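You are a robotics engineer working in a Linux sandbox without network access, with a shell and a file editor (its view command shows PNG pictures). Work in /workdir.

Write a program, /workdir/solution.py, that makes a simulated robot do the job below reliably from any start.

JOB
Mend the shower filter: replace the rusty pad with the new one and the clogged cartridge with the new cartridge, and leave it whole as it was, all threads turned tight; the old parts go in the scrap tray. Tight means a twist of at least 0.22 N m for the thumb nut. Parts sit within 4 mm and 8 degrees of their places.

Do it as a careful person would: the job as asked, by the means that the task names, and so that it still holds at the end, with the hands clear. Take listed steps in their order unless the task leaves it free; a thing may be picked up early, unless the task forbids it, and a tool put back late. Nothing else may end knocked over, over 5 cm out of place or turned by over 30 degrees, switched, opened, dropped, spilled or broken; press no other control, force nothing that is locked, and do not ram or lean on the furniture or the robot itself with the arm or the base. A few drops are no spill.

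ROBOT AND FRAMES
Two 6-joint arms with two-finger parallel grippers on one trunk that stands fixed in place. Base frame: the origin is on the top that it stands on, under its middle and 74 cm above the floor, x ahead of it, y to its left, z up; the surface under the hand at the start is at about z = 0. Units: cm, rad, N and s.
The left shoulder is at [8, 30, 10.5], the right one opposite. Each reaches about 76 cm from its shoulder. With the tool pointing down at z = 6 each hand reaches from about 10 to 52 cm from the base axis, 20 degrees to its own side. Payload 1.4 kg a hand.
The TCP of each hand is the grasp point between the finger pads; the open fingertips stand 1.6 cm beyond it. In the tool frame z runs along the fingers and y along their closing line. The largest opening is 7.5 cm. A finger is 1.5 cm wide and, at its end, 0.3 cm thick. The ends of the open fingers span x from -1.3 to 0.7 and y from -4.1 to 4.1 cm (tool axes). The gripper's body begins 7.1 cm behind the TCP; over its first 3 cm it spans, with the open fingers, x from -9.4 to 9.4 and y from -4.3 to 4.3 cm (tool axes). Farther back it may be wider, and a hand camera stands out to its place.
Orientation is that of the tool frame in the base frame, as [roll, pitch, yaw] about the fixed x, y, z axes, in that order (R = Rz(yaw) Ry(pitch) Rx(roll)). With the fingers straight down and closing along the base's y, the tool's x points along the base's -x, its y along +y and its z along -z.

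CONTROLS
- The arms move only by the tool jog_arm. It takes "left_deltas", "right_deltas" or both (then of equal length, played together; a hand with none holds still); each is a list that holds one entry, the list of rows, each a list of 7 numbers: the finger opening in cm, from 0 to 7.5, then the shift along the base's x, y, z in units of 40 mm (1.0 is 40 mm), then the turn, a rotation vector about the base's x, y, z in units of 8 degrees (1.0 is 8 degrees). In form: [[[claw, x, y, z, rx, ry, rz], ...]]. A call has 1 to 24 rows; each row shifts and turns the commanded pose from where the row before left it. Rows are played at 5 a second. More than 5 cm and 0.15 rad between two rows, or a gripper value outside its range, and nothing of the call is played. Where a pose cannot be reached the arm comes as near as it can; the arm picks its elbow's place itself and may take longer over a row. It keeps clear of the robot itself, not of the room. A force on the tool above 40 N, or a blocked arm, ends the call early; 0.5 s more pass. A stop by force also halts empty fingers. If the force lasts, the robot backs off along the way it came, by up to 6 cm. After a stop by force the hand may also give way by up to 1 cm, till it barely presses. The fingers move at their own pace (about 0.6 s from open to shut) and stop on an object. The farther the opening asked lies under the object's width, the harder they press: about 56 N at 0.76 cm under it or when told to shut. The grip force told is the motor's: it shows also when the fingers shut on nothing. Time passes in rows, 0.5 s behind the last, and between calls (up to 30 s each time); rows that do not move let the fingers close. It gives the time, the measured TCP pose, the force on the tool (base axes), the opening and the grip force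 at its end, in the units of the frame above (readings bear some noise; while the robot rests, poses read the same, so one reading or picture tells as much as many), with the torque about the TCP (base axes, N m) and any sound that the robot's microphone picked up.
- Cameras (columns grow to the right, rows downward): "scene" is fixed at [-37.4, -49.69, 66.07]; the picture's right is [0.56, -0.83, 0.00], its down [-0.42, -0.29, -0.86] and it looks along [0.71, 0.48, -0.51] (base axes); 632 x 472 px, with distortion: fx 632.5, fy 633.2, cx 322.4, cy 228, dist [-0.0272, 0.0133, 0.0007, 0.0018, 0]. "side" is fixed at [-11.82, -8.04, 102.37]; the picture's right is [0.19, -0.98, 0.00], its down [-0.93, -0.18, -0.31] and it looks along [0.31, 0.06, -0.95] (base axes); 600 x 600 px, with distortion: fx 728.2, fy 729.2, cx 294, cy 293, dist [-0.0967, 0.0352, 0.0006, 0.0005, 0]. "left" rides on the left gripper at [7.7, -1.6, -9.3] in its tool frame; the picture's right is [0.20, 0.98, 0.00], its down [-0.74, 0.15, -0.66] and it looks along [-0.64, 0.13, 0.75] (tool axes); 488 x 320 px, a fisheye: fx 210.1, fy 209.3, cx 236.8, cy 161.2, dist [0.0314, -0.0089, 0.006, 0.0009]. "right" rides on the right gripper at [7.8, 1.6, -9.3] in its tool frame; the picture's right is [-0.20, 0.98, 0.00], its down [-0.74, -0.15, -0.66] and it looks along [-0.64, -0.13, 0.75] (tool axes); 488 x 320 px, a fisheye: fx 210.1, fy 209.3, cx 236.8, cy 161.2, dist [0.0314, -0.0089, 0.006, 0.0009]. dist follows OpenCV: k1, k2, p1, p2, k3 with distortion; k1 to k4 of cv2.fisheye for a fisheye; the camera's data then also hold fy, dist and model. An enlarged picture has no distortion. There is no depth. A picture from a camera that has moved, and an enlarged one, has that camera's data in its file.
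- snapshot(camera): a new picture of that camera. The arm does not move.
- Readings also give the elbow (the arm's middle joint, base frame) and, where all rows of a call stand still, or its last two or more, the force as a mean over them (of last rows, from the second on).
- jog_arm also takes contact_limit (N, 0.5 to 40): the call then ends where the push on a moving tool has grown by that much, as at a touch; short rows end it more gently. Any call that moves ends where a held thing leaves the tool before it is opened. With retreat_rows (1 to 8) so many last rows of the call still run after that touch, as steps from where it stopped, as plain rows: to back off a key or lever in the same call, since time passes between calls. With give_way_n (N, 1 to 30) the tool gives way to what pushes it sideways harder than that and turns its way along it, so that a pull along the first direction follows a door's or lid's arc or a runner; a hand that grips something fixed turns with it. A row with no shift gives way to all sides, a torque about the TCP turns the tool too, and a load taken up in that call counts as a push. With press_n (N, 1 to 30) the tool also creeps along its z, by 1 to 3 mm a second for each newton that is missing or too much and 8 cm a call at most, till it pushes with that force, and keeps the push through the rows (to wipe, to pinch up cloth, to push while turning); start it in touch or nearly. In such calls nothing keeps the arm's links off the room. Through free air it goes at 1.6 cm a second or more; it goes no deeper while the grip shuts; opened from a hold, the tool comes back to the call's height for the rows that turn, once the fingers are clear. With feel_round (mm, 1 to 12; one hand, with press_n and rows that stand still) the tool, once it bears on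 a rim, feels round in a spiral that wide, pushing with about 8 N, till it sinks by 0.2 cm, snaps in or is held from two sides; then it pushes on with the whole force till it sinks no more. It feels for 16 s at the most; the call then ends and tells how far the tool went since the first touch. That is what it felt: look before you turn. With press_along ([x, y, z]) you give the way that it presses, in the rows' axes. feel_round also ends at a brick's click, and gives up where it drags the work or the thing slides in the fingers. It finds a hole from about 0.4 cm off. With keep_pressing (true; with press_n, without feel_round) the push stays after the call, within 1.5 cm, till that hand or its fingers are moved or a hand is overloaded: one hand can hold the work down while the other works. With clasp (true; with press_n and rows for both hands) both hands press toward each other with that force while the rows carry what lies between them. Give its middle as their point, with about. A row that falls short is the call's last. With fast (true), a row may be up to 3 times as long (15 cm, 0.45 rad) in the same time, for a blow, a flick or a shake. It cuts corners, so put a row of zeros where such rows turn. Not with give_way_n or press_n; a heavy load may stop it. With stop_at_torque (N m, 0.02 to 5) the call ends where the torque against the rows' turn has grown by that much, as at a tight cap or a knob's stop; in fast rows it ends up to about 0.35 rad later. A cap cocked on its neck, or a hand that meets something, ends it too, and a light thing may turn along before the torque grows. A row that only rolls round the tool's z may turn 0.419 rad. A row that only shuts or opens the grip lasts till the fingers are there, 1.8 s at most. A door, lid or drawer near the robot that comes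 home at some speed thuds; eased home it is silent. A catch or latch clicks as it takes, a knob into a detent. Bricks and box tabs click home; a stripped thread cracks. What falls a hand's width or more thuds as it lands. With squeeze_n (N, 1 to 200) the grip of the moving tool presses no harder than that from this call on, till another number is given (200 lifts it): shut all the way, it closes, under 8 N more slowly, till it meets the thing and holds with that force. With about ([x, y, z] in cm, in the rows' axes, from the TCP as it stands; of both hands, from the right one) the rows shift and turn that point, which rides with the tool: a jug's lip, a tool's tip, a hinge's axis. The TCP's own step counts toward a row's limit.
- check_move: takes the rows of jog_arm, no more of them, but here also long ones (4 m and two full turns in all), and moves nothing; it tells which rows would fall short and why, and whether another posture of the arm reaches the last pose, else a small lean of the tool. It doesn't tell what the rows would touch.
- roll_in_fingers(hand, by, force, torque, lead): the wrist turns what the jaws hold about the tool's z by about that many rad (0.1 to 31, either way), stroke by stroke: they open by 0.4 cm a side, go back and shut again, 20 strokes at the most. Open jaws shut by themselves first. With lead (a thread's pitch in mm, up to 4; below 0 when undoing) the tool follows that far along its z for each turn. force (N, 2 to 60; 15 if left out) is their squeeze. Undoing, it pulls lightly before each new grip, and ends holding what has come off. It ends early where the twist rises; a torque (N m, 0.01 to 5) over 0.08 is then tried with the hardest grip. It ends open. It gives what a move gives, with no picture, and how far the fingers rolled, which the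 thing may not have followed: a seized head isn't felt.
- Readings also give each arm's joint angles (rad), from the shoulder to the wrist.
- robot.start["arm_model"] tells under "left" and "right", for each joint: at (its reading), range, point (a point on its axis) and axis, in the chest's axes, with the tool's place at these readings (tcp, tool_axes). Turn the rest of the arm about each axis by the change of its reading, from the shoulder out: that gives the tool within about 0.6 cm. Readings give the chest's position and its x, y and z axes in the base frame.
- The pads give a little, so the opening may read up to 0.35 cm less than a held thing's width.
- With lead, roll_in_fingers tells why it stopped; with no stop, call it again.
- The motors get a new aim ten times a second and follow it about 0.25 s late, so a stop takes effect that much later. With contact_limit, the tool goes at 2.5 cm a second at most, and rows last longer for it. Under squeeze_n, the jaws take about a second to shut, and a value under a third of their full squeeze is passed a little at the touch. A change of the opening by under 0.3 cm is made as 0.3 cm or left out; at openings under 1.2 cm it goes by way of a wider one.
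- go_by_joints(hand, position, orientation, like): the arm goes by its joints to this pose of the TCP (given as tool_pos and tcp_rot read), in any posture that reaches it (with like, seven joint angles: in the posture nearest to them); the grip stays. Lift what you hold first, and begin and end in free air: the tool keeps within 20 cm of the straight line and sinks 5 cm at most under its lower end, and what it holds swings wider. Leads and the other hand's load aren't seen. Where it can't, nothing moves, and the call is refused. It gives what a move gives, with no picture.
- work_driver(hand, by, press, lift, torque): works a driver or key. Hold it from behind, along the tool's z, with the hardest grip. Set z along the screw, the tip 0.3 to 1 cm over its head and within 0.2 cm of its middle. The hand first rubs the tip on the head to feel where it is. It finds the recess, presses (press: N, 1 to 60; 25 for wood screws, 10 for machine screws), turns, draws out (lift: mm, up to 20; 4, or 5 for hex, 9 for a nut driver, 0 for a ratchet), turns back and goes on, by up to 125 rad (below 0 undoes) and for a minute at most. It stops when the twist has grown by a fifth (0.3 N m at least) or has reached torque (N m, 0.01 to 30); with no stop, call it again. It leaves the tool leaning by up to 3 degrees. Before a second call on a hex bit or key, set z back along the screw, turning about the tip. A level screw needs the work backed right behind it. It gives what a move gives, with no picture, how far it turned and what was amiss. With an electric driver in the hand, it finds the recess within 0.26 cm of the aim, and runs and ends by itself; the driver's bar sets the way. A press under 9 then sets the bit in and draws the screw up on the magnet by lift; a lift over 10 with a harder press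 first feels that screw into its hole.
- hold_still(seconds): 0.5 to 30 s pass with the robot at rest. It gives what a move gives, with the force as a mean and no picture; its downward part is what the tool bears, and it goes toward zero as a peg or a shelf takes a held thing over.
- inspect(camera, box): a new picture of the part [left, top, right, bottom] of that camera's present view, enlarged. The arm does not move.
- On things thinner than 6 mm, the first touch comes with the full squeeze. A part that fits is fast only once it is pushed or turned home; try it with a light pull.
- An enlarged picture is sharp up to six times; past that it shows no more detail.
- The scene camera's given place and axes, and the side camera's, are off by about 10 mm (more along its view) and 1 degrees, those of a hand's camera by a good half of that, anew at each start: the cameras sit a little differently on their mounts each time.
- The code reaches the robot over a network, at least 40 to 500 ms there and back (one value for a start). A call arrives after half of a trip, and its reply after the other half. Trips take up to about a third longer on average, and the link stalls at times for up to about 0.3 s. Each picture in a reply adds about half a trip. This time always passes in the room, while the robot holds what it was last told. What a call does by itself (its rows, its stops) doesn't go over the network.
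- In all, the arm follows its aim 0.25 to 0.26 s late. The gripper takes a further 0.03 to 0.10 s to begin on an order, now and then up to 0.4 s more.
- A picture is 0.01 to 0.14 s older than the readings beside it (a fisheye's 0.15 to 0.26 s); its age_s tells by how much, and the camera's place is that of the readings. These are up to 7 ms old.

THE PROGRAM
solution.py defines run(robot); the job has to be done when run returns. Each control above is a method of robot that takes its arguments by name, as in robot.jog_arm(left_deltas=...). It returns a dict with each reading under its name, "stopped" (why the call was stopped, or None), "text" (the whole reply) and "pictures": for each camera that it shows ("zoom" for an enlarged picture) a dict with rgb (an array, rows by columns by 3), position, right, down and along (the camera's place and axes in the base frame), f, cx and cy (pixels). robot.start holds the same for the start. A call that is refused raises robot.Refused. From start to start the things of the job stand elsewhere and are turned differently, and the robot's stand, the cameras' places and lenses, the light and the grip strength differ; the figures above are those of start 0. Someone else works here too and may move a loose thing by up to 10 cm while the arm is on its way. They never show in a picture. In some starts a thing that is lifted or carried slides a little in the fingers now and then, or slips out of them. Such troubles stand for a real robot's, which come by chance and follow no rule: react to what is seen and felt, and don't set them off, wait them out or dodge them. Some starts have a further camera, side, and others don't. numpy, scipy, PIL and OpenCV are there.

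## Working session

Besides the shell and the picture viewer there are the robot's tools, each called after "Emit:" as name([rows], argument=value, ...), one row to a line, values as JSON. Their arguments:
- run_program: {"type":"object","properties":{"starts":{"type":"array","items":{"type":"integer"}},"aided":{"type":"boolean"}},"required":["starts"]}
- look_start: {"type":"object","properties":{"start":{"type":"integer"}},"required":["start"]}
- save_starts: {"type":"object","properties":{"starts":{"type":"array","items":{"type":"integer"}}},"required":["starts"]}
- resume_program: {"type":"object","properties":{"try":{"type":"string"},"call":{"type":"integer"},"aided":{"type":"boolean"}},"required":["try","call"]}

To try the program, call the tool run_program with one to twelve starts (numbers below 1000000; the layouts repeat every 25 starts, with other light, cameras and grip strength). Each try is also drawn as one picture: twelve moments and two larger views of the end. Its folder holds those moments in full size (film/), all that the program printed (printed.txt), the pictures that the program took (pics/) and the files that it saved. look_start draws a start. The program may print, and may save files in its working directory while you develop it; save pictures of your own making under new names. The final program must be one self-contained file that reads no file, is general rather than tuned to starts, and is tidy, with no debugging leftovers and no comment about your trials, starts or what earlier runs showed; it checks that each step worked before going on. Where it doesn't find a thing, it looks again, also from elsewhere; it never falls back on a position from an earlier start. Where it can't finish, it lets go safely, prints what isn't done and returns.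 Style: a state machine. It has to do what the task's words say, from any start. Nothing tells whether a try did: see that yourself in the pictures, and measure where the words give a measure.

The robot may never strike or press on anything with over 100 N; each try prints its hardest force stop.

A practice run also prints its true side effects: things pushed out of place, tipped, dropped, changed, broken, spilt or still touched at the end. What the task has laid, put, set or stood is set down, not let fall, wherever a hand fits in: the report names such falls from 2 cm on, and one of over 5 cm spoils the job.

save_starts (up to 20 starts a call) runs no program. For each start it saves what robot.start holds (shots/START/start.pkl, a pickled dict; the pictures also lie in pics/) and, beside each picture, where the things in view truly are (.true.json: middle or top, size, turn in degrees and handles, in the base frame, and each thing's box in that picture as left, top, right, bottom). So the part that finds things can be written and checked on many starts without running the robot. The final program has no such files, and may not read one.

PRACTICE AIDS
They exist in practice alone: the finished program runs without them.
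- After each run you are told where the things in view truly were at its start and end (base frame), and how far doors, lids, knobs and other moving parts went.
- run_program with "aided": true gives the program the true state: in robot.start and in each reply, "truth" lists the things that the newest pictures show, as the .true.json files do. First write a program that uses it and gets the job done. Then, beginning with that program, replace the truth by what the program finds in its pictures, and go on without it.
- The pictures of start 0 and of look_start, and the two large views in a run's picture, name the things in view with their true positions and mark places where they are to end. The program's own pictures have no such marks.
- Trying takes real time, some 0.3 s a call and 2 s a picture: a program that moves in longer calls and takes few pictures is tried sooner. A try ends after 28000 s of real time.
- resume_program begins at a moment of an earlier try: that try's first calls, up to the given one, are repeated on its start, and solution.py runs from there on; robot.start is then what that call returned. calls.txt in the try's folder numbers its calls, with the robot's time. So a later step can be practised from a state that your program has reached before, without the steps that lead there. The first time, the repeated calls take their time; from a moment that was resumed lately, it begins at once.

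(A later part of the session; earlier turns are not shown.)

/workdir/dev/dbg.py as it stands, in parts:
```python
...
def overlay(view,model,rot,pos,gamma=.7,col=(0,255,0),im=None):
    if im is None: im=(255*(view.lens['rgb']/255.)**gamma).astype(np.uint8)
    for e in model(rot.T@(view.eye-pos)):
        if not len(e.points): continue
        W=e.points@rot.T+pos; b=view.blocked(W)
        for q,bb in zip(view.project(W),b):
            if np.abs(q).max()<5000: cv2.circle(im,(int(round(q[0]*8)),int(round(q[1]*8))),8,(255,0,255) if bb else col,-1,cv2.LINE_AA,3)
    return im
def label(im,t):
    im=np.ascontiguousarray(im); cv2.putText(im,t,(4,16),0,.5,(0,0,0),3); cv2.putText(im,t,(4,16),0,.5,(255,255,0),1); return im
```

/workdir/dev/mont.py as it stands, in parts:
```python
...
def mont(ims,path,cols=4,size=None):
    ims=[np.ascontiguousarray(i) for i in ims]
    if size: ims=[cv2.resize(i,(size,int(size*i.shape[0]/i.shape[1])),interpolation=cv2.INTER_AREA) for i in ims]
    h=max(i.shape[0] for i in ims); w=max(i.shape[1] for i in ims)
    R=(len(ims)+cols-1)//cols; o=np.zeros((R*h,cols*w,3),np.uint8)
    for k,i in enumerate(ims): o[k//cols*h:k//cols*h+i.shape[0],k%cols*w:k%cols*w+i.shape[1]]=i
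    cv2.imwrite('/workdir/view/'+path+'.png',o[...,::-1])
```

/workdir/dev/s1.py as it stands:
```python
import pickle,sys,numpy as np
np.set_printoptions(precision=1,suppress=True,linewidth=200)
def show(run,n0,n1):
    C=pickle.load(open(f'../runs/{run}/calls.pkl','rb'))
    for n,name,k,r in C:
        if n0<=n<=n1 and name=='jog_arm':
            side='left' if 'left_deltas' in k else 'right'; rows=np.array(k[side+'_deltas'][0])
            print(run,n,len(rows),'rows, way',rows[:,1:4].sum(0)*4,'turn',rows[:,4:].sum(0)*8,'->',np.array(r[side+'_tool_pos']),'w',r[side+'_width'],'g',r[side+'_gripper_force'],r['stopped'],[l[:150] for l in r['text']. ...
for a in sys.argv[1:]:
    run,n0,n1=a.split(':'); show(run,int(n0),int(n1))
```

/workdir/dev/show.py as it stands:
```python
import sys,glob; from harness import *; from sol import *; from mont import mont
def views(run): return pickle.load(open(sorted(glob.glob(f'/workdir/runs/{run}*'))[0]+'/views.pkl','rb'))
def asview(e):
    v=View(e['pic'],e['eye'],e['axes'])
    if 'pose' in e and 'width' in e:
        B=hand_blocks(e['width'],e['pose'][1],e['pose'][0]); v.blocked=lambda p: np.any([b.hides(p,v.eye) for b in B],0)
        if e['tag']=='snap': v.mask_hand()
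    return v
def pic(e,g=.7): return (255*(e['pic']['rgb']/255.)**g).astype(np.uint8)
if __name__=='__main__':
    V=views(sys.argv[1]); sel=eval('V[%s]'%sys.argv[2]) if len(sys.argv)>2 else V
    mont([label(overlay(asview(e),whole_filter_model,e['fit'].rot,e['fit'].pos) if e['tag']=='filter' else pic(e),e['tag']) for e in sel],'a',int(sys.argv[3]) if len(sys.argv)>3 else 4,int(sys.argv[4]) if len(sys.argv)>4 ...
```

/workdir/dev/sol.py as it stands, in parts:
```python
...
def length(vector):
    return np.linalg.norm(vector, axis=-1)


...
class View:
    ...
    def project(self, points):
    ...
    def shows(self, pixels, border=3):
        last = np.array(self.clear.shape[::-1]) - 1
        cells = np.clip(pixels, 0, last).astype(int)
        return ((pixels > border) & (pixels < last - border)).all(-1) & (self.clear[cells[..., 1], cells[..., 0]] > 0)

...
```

```bash
cd /workdir/runs; for s in 1 5 15; do echo "=== $s"; grep -B7 -A3 "seat: something" 030_start$s/log.txt | grep -v "^\[\|^--" | sed 's/| true.*err/err/' | cut -c1-135 | head -12; done; grep -h "hand . .* pad" 030_start*/log.txt | sed 's/.* w \([0-9.]*\).*/\1/' | uniq | tr '\n' ' '; cd ../dev; python3 s1.py 030_start1:355:359 030_start5:397:401 | cut -c1-130; grep -h -A8 "\] seat" ../runs/030_start{2,7,14,18}/log.txt | grep -B2 "look . new pad" | cut -c1-110
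```

```text
=== 1
   look r new pad v61 1.00/64 at [ 39.45 -12.81   0.1 ] moved [ 0.08  0.05 -0.04]  err [ 0.65 -0.61  0.1 ]
   hand r new pad v62 0.76/59 shift [ 0.12  0.05 -0.23] turn [ 0.46 -0.83] w 3.27  err [ 0.73 -0.47 -0.09]
   sink -1.46 did [ 0.04  0.03 -1.47] base-rod [ 0.08  0.01 15.29] F [0.08 0.47 0.76]
   hand r new pad v63 0.80/59 shift [-0.03  0.01  0.03] turn [0.28 0.64] w 3.27  err [ 0.68 -0.42 -0.08]
!! 359 seat: something holds the right hand back
   hand r new pad v64 0.81/58 shift [0.03 0.02 0.1 ] turn [1.06 0.  ] w 3.27  err [ 0.59 -0.48 -0.12]
=== 5
   look r new pad v77 0.97/64 at [ 26.88 -38.46   0.16] moved [ 0.13  0.09 -0.04]  err [0.28 0.14 0.16]
   hand r new pad v78 0.76/58 shift [ 0.12  0.03 -0.32] turn [ 0.37 -0.81] w 3.39  err [ 1.14 -0.11  0.17]
   sink -1.44 did [ 0.14 -0.07 -1.25] base-rod [ 0.16 -0.11 15.49] F [0.34 0.52 0.47]
   hand r new pad v79 0.79/58 shift [-0.01  0.02  0.04] turn [0.24 0.23] w 3.39  err [ 1.14 -0.18  0.03]
!! 401 seat: something holds the right hand back
   hand r new pad v80 0.76/58 shift [0.01 0.04 0.11] turn [ 1.35 -0.79] w 3.39  err [ 1.21 -0.02 -0.09]
=== 15
   look r new pad v56 1.00/64 at [ 26.86 -29.62   0.06] moved [-0.01  0.   -0.09]  err [1.16 0.28 0.06]
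   hand r new pad v57 0.92/60 shift [-0.01  0.02 -0.11] turn [-0.11  0.38] w 3.59  err [ 0.79  0.53 -0.17]
   sink -1.50 did [-0.   -0.05 -1.59] base-rod [-0.01 -0.03 15.21] F [0.33 0.94 0.62]
   hand r new pad v58 0.93/58 shift [-0.03 -0.    0.02] turn [-0.15  0.95] w 3.28  err [ 0.86  0.47 -0.07]
!! 368 seat: something holds the right hand back
   hand r new pad v59 0.95/60 shift [ 0.18 -0.01  0.31] turn [-0.38 -3.93] w 3.28  err [ 0.88  0.4  -0.19]
   look r new pad v63 1.00/64 at [ 22.04 -31.49   0.11] moved [ 0.07 -0.03 -0.04]  err [1.14 0.21 0.11]
   hand r new pad v64 0.93/58 shift [-0.04  0.   -0.03] turn [-0.9   1.42] w 3.55  err [ 0.83  0.66 -0.17]
   sink -1.39 did [ 0.02  0.01 -1.47] base-rod [ 0.01 -0.02 15.21] F [0.63 0.09 0.36]
   hand r new pad v65 0.92/60 shift [ 0.   -0.01  0.  ] turn [-0.47  0.05] w 3.55  err [ 0.85  0.57 -0.09]
!! 404 seat: something holds the right hand back
   hand r new pad v66 0.93/60 shift [-0.06 -0.   -0.34] turn [-0.43  1.55] w 3.3  err [ 0.85  0.5  -0.06]
3.45 3.54 3.27 3.54 3.45 3.52 3.81 3.16 3.49 3.7 3.67 3.59 3.64 3.71 3.59 3.28 3.26 3.55 3.3 3.2 3.52 3.47 3.54 3.7 3.4 3.54 3.74 3.64 3.6 3.5 3.65 3.57 3.67 3.78 3.56 3.68 3.39 3.65 3.64 3.67 3.61 3.8 3.65 3.54 030_start1 355 3 rows, way [ 0.   0.1 -0.3] turn [0.3 0.1 0.7] -> [ 28.6 -15.9  19.1] w 3.27 g 6.5 None []
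030_start1 356 3 rows, way [-0.1 -0.1  0.1] turn [ 0.1 -1.  -0.3] -> [ 28.5 -15.9  19. ] w 3.27 g 6.6 None []
030_start1 357 8 rows, way [-0.  -0.  -1.5] turn [-0.  0.  0.] -> [ 28.5 -15.9  17.6] w 3.27 g 6.0 None []
030_start1 359 3 rows, way [-0.1 -0.1 -2.2] turn [0.8 1.  0.5] -> [ 28.5 -16.1  16.9] w 3.27 g 6.6 None []
030_start5 397 3 rows, way [-0.1  0.1 -0.3] turn [ 0.5 -0.  -0.6] -> [ 28.8 -15.2  19.3] w 3.39 g 6.8 None []
030_start5 398 3 rows, way [ 0.1 -0.1 -0. ] turn [-0.1  0.   0.1] -> [ 28.8 -15.3  19.2] w 3.39 g 6.3 None []
030_start5 399 8 rows, way [-0.  -0.  -1.5] turn [ 0. -0.  0.] -> [ 29.  -15.3  17.9] w 3.39 g 6.1 None []
030_start5 401 3 rows, way [-0.3  0.2 -2.1] turn [0.1 0.4 0.2] -> [ 29.  -15.4  17.3] w 3.36 g 6.5 None []
   lowered, off [ 0.05 -0.07 -0.01] F [0.6 0.2 0.8] w 3.27
   touch False base [29.89 10.15  3.88] F [-1.9  0.2  5. ] w 3.27
   look l new pad v62 0.73/64 at [29.77 10.2   4.21] moved [-0.   -0.03  0.21]  | true [28.5 10.   5. ] tilt 0
--
   lowered, off [ 0.03  0.06 -0.08] F [ 0.  -0.3  0. ] w 3.61
   touch False base [ 27.73 -15.07   3.84] F [-0.2 -0.1  2.5] w 3.61
   look r new pad v66 0.78/64 at [ 27.73 -15.02   4.17] moved [0.02 0.07 0.17]  | true [ 28.5 -15.    5. ] til
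--
   lowered, off [ 0.02  0.15 -0.09] F [-1.2  0.8  0.7] w 3.54
   touch True base [24.75 -5.07  4.18] F [-0.2  1.1 -0.5] w 3.48
   look r new pad v69 0.67/64 at [24.74 -5.08  4.4 ] moved [0.   0.18 0.4 ]  | true [23.5 -5.   5. ] tilt 0 er
--
   lowered, off [ 0.12 -0.15 -0.13] F [-1.7 -1.9  1. ] w 3.57
   touch True base [23.82 -5.37  3.86] F [-0.1 -1.1  0.9] w 3.57
   look r new pad v77 0.73/64 at [23.62 -5.11  4.23] moved [-0.05  0.07  0.23]  | true [23.5 -5.   5. ] tilt 0
```

```bash
cd /workdir/runs; grep -B6 -A6 "take: something" 030_start8/log.txt | sed 's/| true/|/' | cut -c1-150;  grep -B14 -A1 "take: something" 030_start4/log.txt | sed 's/| true/|/' | cut -c1-150; cd ../dev; python3 s1.py 030_start8:503:507 030_start4:566:568 | cut -c1-130; grep -A8 "does not show" ../runs/030_start4/log.txt | grep -E "hand|touch|look" | cut -c1-150; cat > b5.py <<'E'
from show import *
V=views('030_start4'); ims=[]
import re
idx=[int(x) for x in sys.argv[1:]]
for i in idx:
    e=V[i]; m=held_bell_model if e['tag'][:2]=='in' else bell_model
    ims.append(label(overlay(asview(e),m,e['rot'],e['pos']),'%d %s'%(i,e['tag'])))
mont(ims,'a',4,330)
E
```

```text
[489 t797 real1021 cpu22] seat
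   lowered, off [ 0.03 -0.01 -0.09] F [ 0.4 -1.  -0.4] w 5.74
   touch True base [28.61  9.95  4.12] F [ 0.1 -0.4 -1.1] w 5.74
   look l filter bell v87 0.66/53 at [28.4  10.16  4.18] moved [-0.13  0.08  0.18]  | [28.4 10.1  9.1] tilt 0 err [-0.    0.06  0.18]
[497 t805 real1034 cpu22] take sealing ring right table>rod [28.53 10.08 14.2 ] tilt 25
   look r sealing ring v88 0.88/72 at [21.89 24.65 -0.07] moved [-0.01 -0.07 -0.01]  | [22.3 24.6  0.5] tilt 0 err [-0.41  0.05 -0.12]
!! 506 take: something holds the right hand back
[506 t822 real1050 cpu22] recover
[508 t824 real1052 cpu22] take sealing ring left table>rod [28.53 10.08 14.2 ] tilt 25
   look l sealing ring v89 0.86/71 at [22.28 24.53  0.12] moved [ 0.38 -0.13  0.19]  | [22.3 24.6  0.5] tilt 0 err [-0.02 -0.07  0.07]
   look l sealing ring v90 0.89/71 at [22.33 24.41  0.15] moved [ 0.05 -0.11  0.03]  | [22.3 24.6  0.5] tilt 0 err [ 0.03 -0.19  0.1 ]
[520 t842 real1067 cpu22] lift
[521 t844 real1069 cpu22] thread
   look l filter bell v102 0.49/92 NONE  | [ 25.8 -17.2   5.1] tilt 0
[544 t1004 real1236 cpu24] find
   snap l (-73,43,15,5,-18) v103
   look l filter bell v104 0.77/92 at [ 25.51 -17.97  -0.12] moved [ 0.19 -0.16 -0.12]  | [ 25.8 -17.2   5.1] tilt 0 err [-0.29 -0.77 -0.12]
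   rusty filter bell False
[547 t1006 real1240 cpu24] take filter bell left table>rod [27.79  9.76  4.  ] tilt 30
   look l filter bell v105 0.68/93 at [ 25.36 -17.7   -0.18] moved [-0.15  0.27 -0.06]  | [ 25.8 -17.2   5.1] tilt 0 err [-0.44 -0.5  -0.18]
   look l filter bell v106 0.42/93 NONE  | [ 25.8 -17.2   5.1] tilt 0
[557 t1021 real1251 cpu24] find
   snap l (-74,44,15,15,-18) v107
   look l filter bell v108 0.77/92 at [ 25.53 -17.87  -0.07] moved [-0.02  0.08 -0.07]  | [ 25.8 -17.2   5.1] tilt 0 err [-0.27 -0.67 -0.07]
   rusty filter bell False
[560 t1024 real1255 cpu25] take filter bell left table>rod [27.79  9.76  4.  ] tilt 30
   look l filter bell v109 0.68/93 at [ 25.34 -17.73  -0.2 ] moved [-0.19  0.14 -0.13]  | [ 25.8 -17.2   5.1] tilt 0 err [-0.46 -0.53 -0.2 ]
!! 568 take: something holds the left hand back
[568 t1036 real1263 cpu25] recover
030_start8 504 1 rows, way [0.1 0.1 0.9] turn [ 1.3 -0.2  0.2] -> [21.8 24.2  5.9] w 4.29 g 0.0 None []
030_start8 505 3 rows, way [ 0.1  0.1 -1.5] turn [-0.3  0.1 -0. ] -> [21.9 24.3  4.4] w 4.29 g 0.1 None []
030_start8 506 3 rows, way [ 0.1  0.  -1.6] turn [-0.4  0.  -0.1] -> [21.9 24.4  3.9] w 4.29 g 0.0 None []
030_start8 507 1 rows, way [0. 0. 0.] turn [0. 0. 0.] -> [21.9 24.4  3.9] w 4.29 g 0.2 None []
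030_start4 566 3 rows, way [-0.2 -0.1 -2.1] turn [-0.5 -0.1 -0.6] -> [ 25.4 -18.1  12.2] w 7.51 g 0.2 None []
030_start4 567 3 rows, way [-0.1 -0.  -2.3] turn [ 0.3 -0.  -0.3] -> [ 25.2 -18.    9.8] w 7.51 g 0.0 None []
030_start4 568 3 rows, way [-0.  -0.1 -2.8] turn [ 1.   0.3 -0.2] -> [ 25.3 -18.2   8.5] w 7.51 g 0.0 None []
   hand l filter bell v92 0.80/70 shift [-0.15 -0.07  0.3 ] turn [-0.44 -2.44] w 5.74  | true [32.  13.8 23.6] tilt 2 err [-0.64 -0.25 -0.26]
   hand l filter bell v93 0.96/68 shift [-0.18 -0.03  0.18] turn [0.36 1.1 ] w 5.74  | true [ 25.8 -16.9  12.1] tilt 2 err [-0.52 -0.24  0.33]
   touch True base [ 25.46 -17.73   0.79] F [ 0.3 -0.2 -0.5] w 5.74
   look l filter bell v94 0.30/94 NONE  | true [ 25.8 -17.2   5.1] tilt 0
```

```bash
cd /workdir/dev; cat r4.py; python3 r4.py $(cd ../runs; ls -d 030_*) | cut -c1-200; python3 b5.py 90 91 94 102 105 106 186 187
```

```text
from show import *
# forces over a run: calls where the end force is large, and tray positions
for d in sys.argv[1:]:
    L=pickle.load(open(glob.glob('/workdir/runs/'+d)[0]+'/calls.pkl','rb')); states={int(f.split('ck_')[1][:4]):f.split('_')[-1][:-4] for f in sorted(glob.glob('/workdir/runs/'+d+'/ck_*'))}
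    out=[]; last={}; F=[]
    for n,name,k,r in L:
        stt=states[max(s for s in states if s<n)]
        for side in ('left','right'):
            if side+'_deltas' in k:
                f=np.array(r[side+'_force']); F.append(length(f))
                if length(f)>9: out.append('%d %s %s %s'%(n,stt,side[0],f))
        for x in r.get('truth') or []:
            if 'centre' in x and x['name'] in('scrap tray','leaflet','new pad','new cartridge'):
                c=np.array(x['centre']); nm=x['name']
                if nm in last and length(c-last[nm][1])>.15 and (nm in('scrap tray','leaflet') or (c[2]<3.1 and last[nm][1][2]<3.1)): out.append('MOVED %s %d..%d %s'%(nm,last[nm][0],n,c-last[nm][1]))
                last[nm]=n,c
    print(d,'median F %.1f'%np.median(F),' | '.join(out))
030_start1 median F 1.2 MOVED new pad 365..366 [-0.2  0.1 -0.7] | MOVED new pad 366..367 [ 0.1 -0.1 -0.7] | MOVED new pad 367..368 [ 0.   0.  -0.3] | MOVED new pad 371..372 [ 0.  -0.1 -0.2] | MOVED ne
030_start11 median F 1.3 MOVED new pad 361..362 [-0.2  0.   0. ] | MOVED new pad 362..363 [-0.2  0.   2. ] | MOVED new pad 383..384 [ 0.   0.  -0.5] | MOVED new pad 384..385 [ 0.1  0.  -0.3] | MOVED n
030_start13 median F 1.3 MOVED leaflet 254..255 [0.2 0.5 0. ]
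030_start14 median F 1.2 
030_start15 median F 1.2 MOVED new pad 374..375 [ 0.   0.  -0.5] | MOVED new pad 375..376 [ 0.   0.  -0.4] | MOVED new pad 376..377 [ 0.   0.  -0.2] | MOVED new pad 410..411 [ 0.   0.  -0.5] | MOVED n
030_start17 median F 1.3 237 down l [-2.2  2.  10.4] | MOVED new pad 418..419 [ 0.   0.1 -0.6] | MOVED new pad 419..420 [ 0.1 -0.1 -0.3] | MOVED new pad 420..421 [ 0.   0.  -0.2] | MOVED new pad 421..
030_start18 median F 1.3 MOVED new pad 379..380 [0.2 0.  0. ]
030_start2 median F 1.3 
030_start4 median F 1.4 
030_start5 median F 1.2 401 seat r [-2.6  0.2  9.2] | MOVED new pad 408..409 [ 0.1  0.  -0.2] | MOVED new pad 409..410 [ 0.3 -0.1 -0.5] | MOVED new pad 411..412 [ 0.1  0.  -0.4]
030_start7 median F 1.2 
030_start8 median F 1.3 
```

View /workdir/view/a.png

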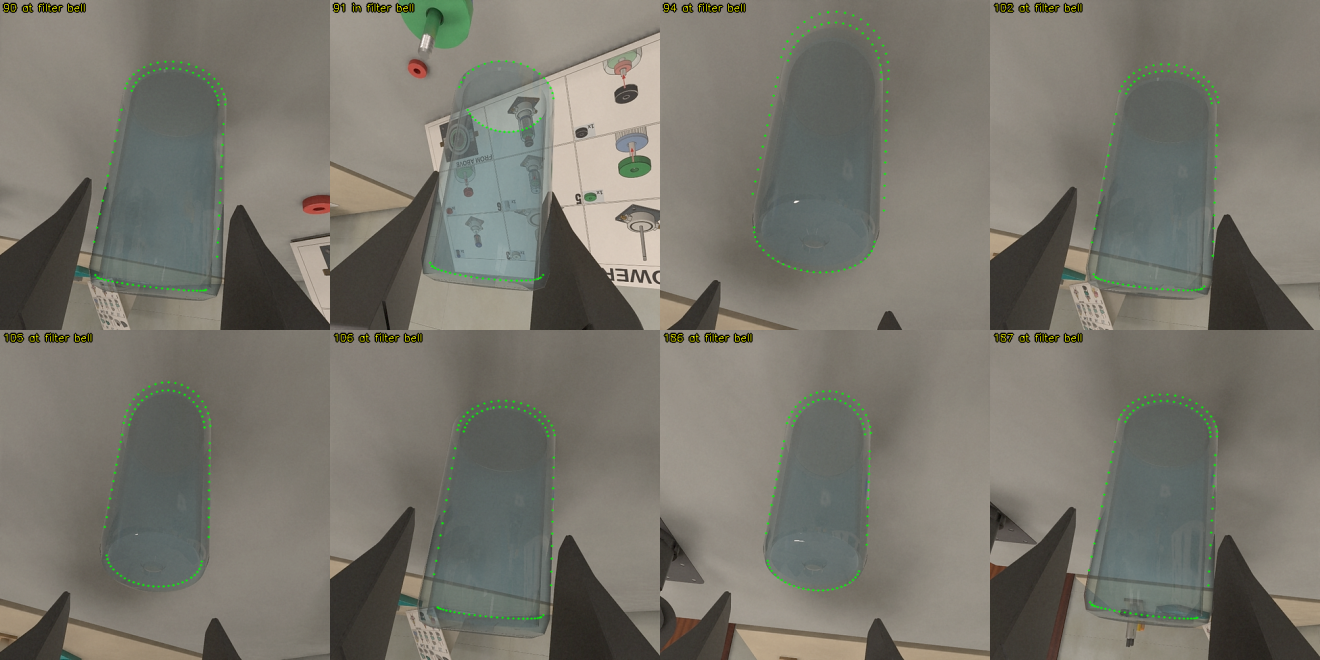

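```bash
cd /workdir/dev; cat > b6.py <<'E'
from show import *
ims=[]
def enh(im):
    im=im.astype(np.float32); g=cv2.GaussianBlur(im,(0,0),.8); m=np.median(g.reshape(-1,3),0); return np.clip((g-m)*4+128,0,255).astype(np.uint8)
V=views('030_start4')
for i in (105,106): ims.append(label(enh(V[i]['pic']['rgb']),'%d'%i))
ims.append(label(enh(V[189]['pic']['rgb']),'189'))
for run,lo in (('030_start13',42),('030_start4',188)):
    V=views(run); best=[]
    for i,e in enumerate(V[lo:lo+30],lo):
        if e['tag']!='snap': continue
        v=asview(e); c=np.array(V[-1]['truth']['filter bell']['centre']); p=v.project(c)
        if v.shows(p[None],30)[0]: best.append((length(c-v.eye),i,p))
    best.sort(key=lambda x:x[0])
    for d,i,p in best[:2 if run[-1]=='3' else 1]:
        im=cv2.getRectSubPix(V[i]['pic']['rgb'],(130,130),tuple(map(float,p))); ims.append(label(cv2.resize(enh(im),(440,440),interpolation=cv2.INTER_CUBIC),'%s %d d%.0f'%(run,i,d)))
mont(ims,'a',3,440)
E
python3 b6.py
```

```text
(no output)
```

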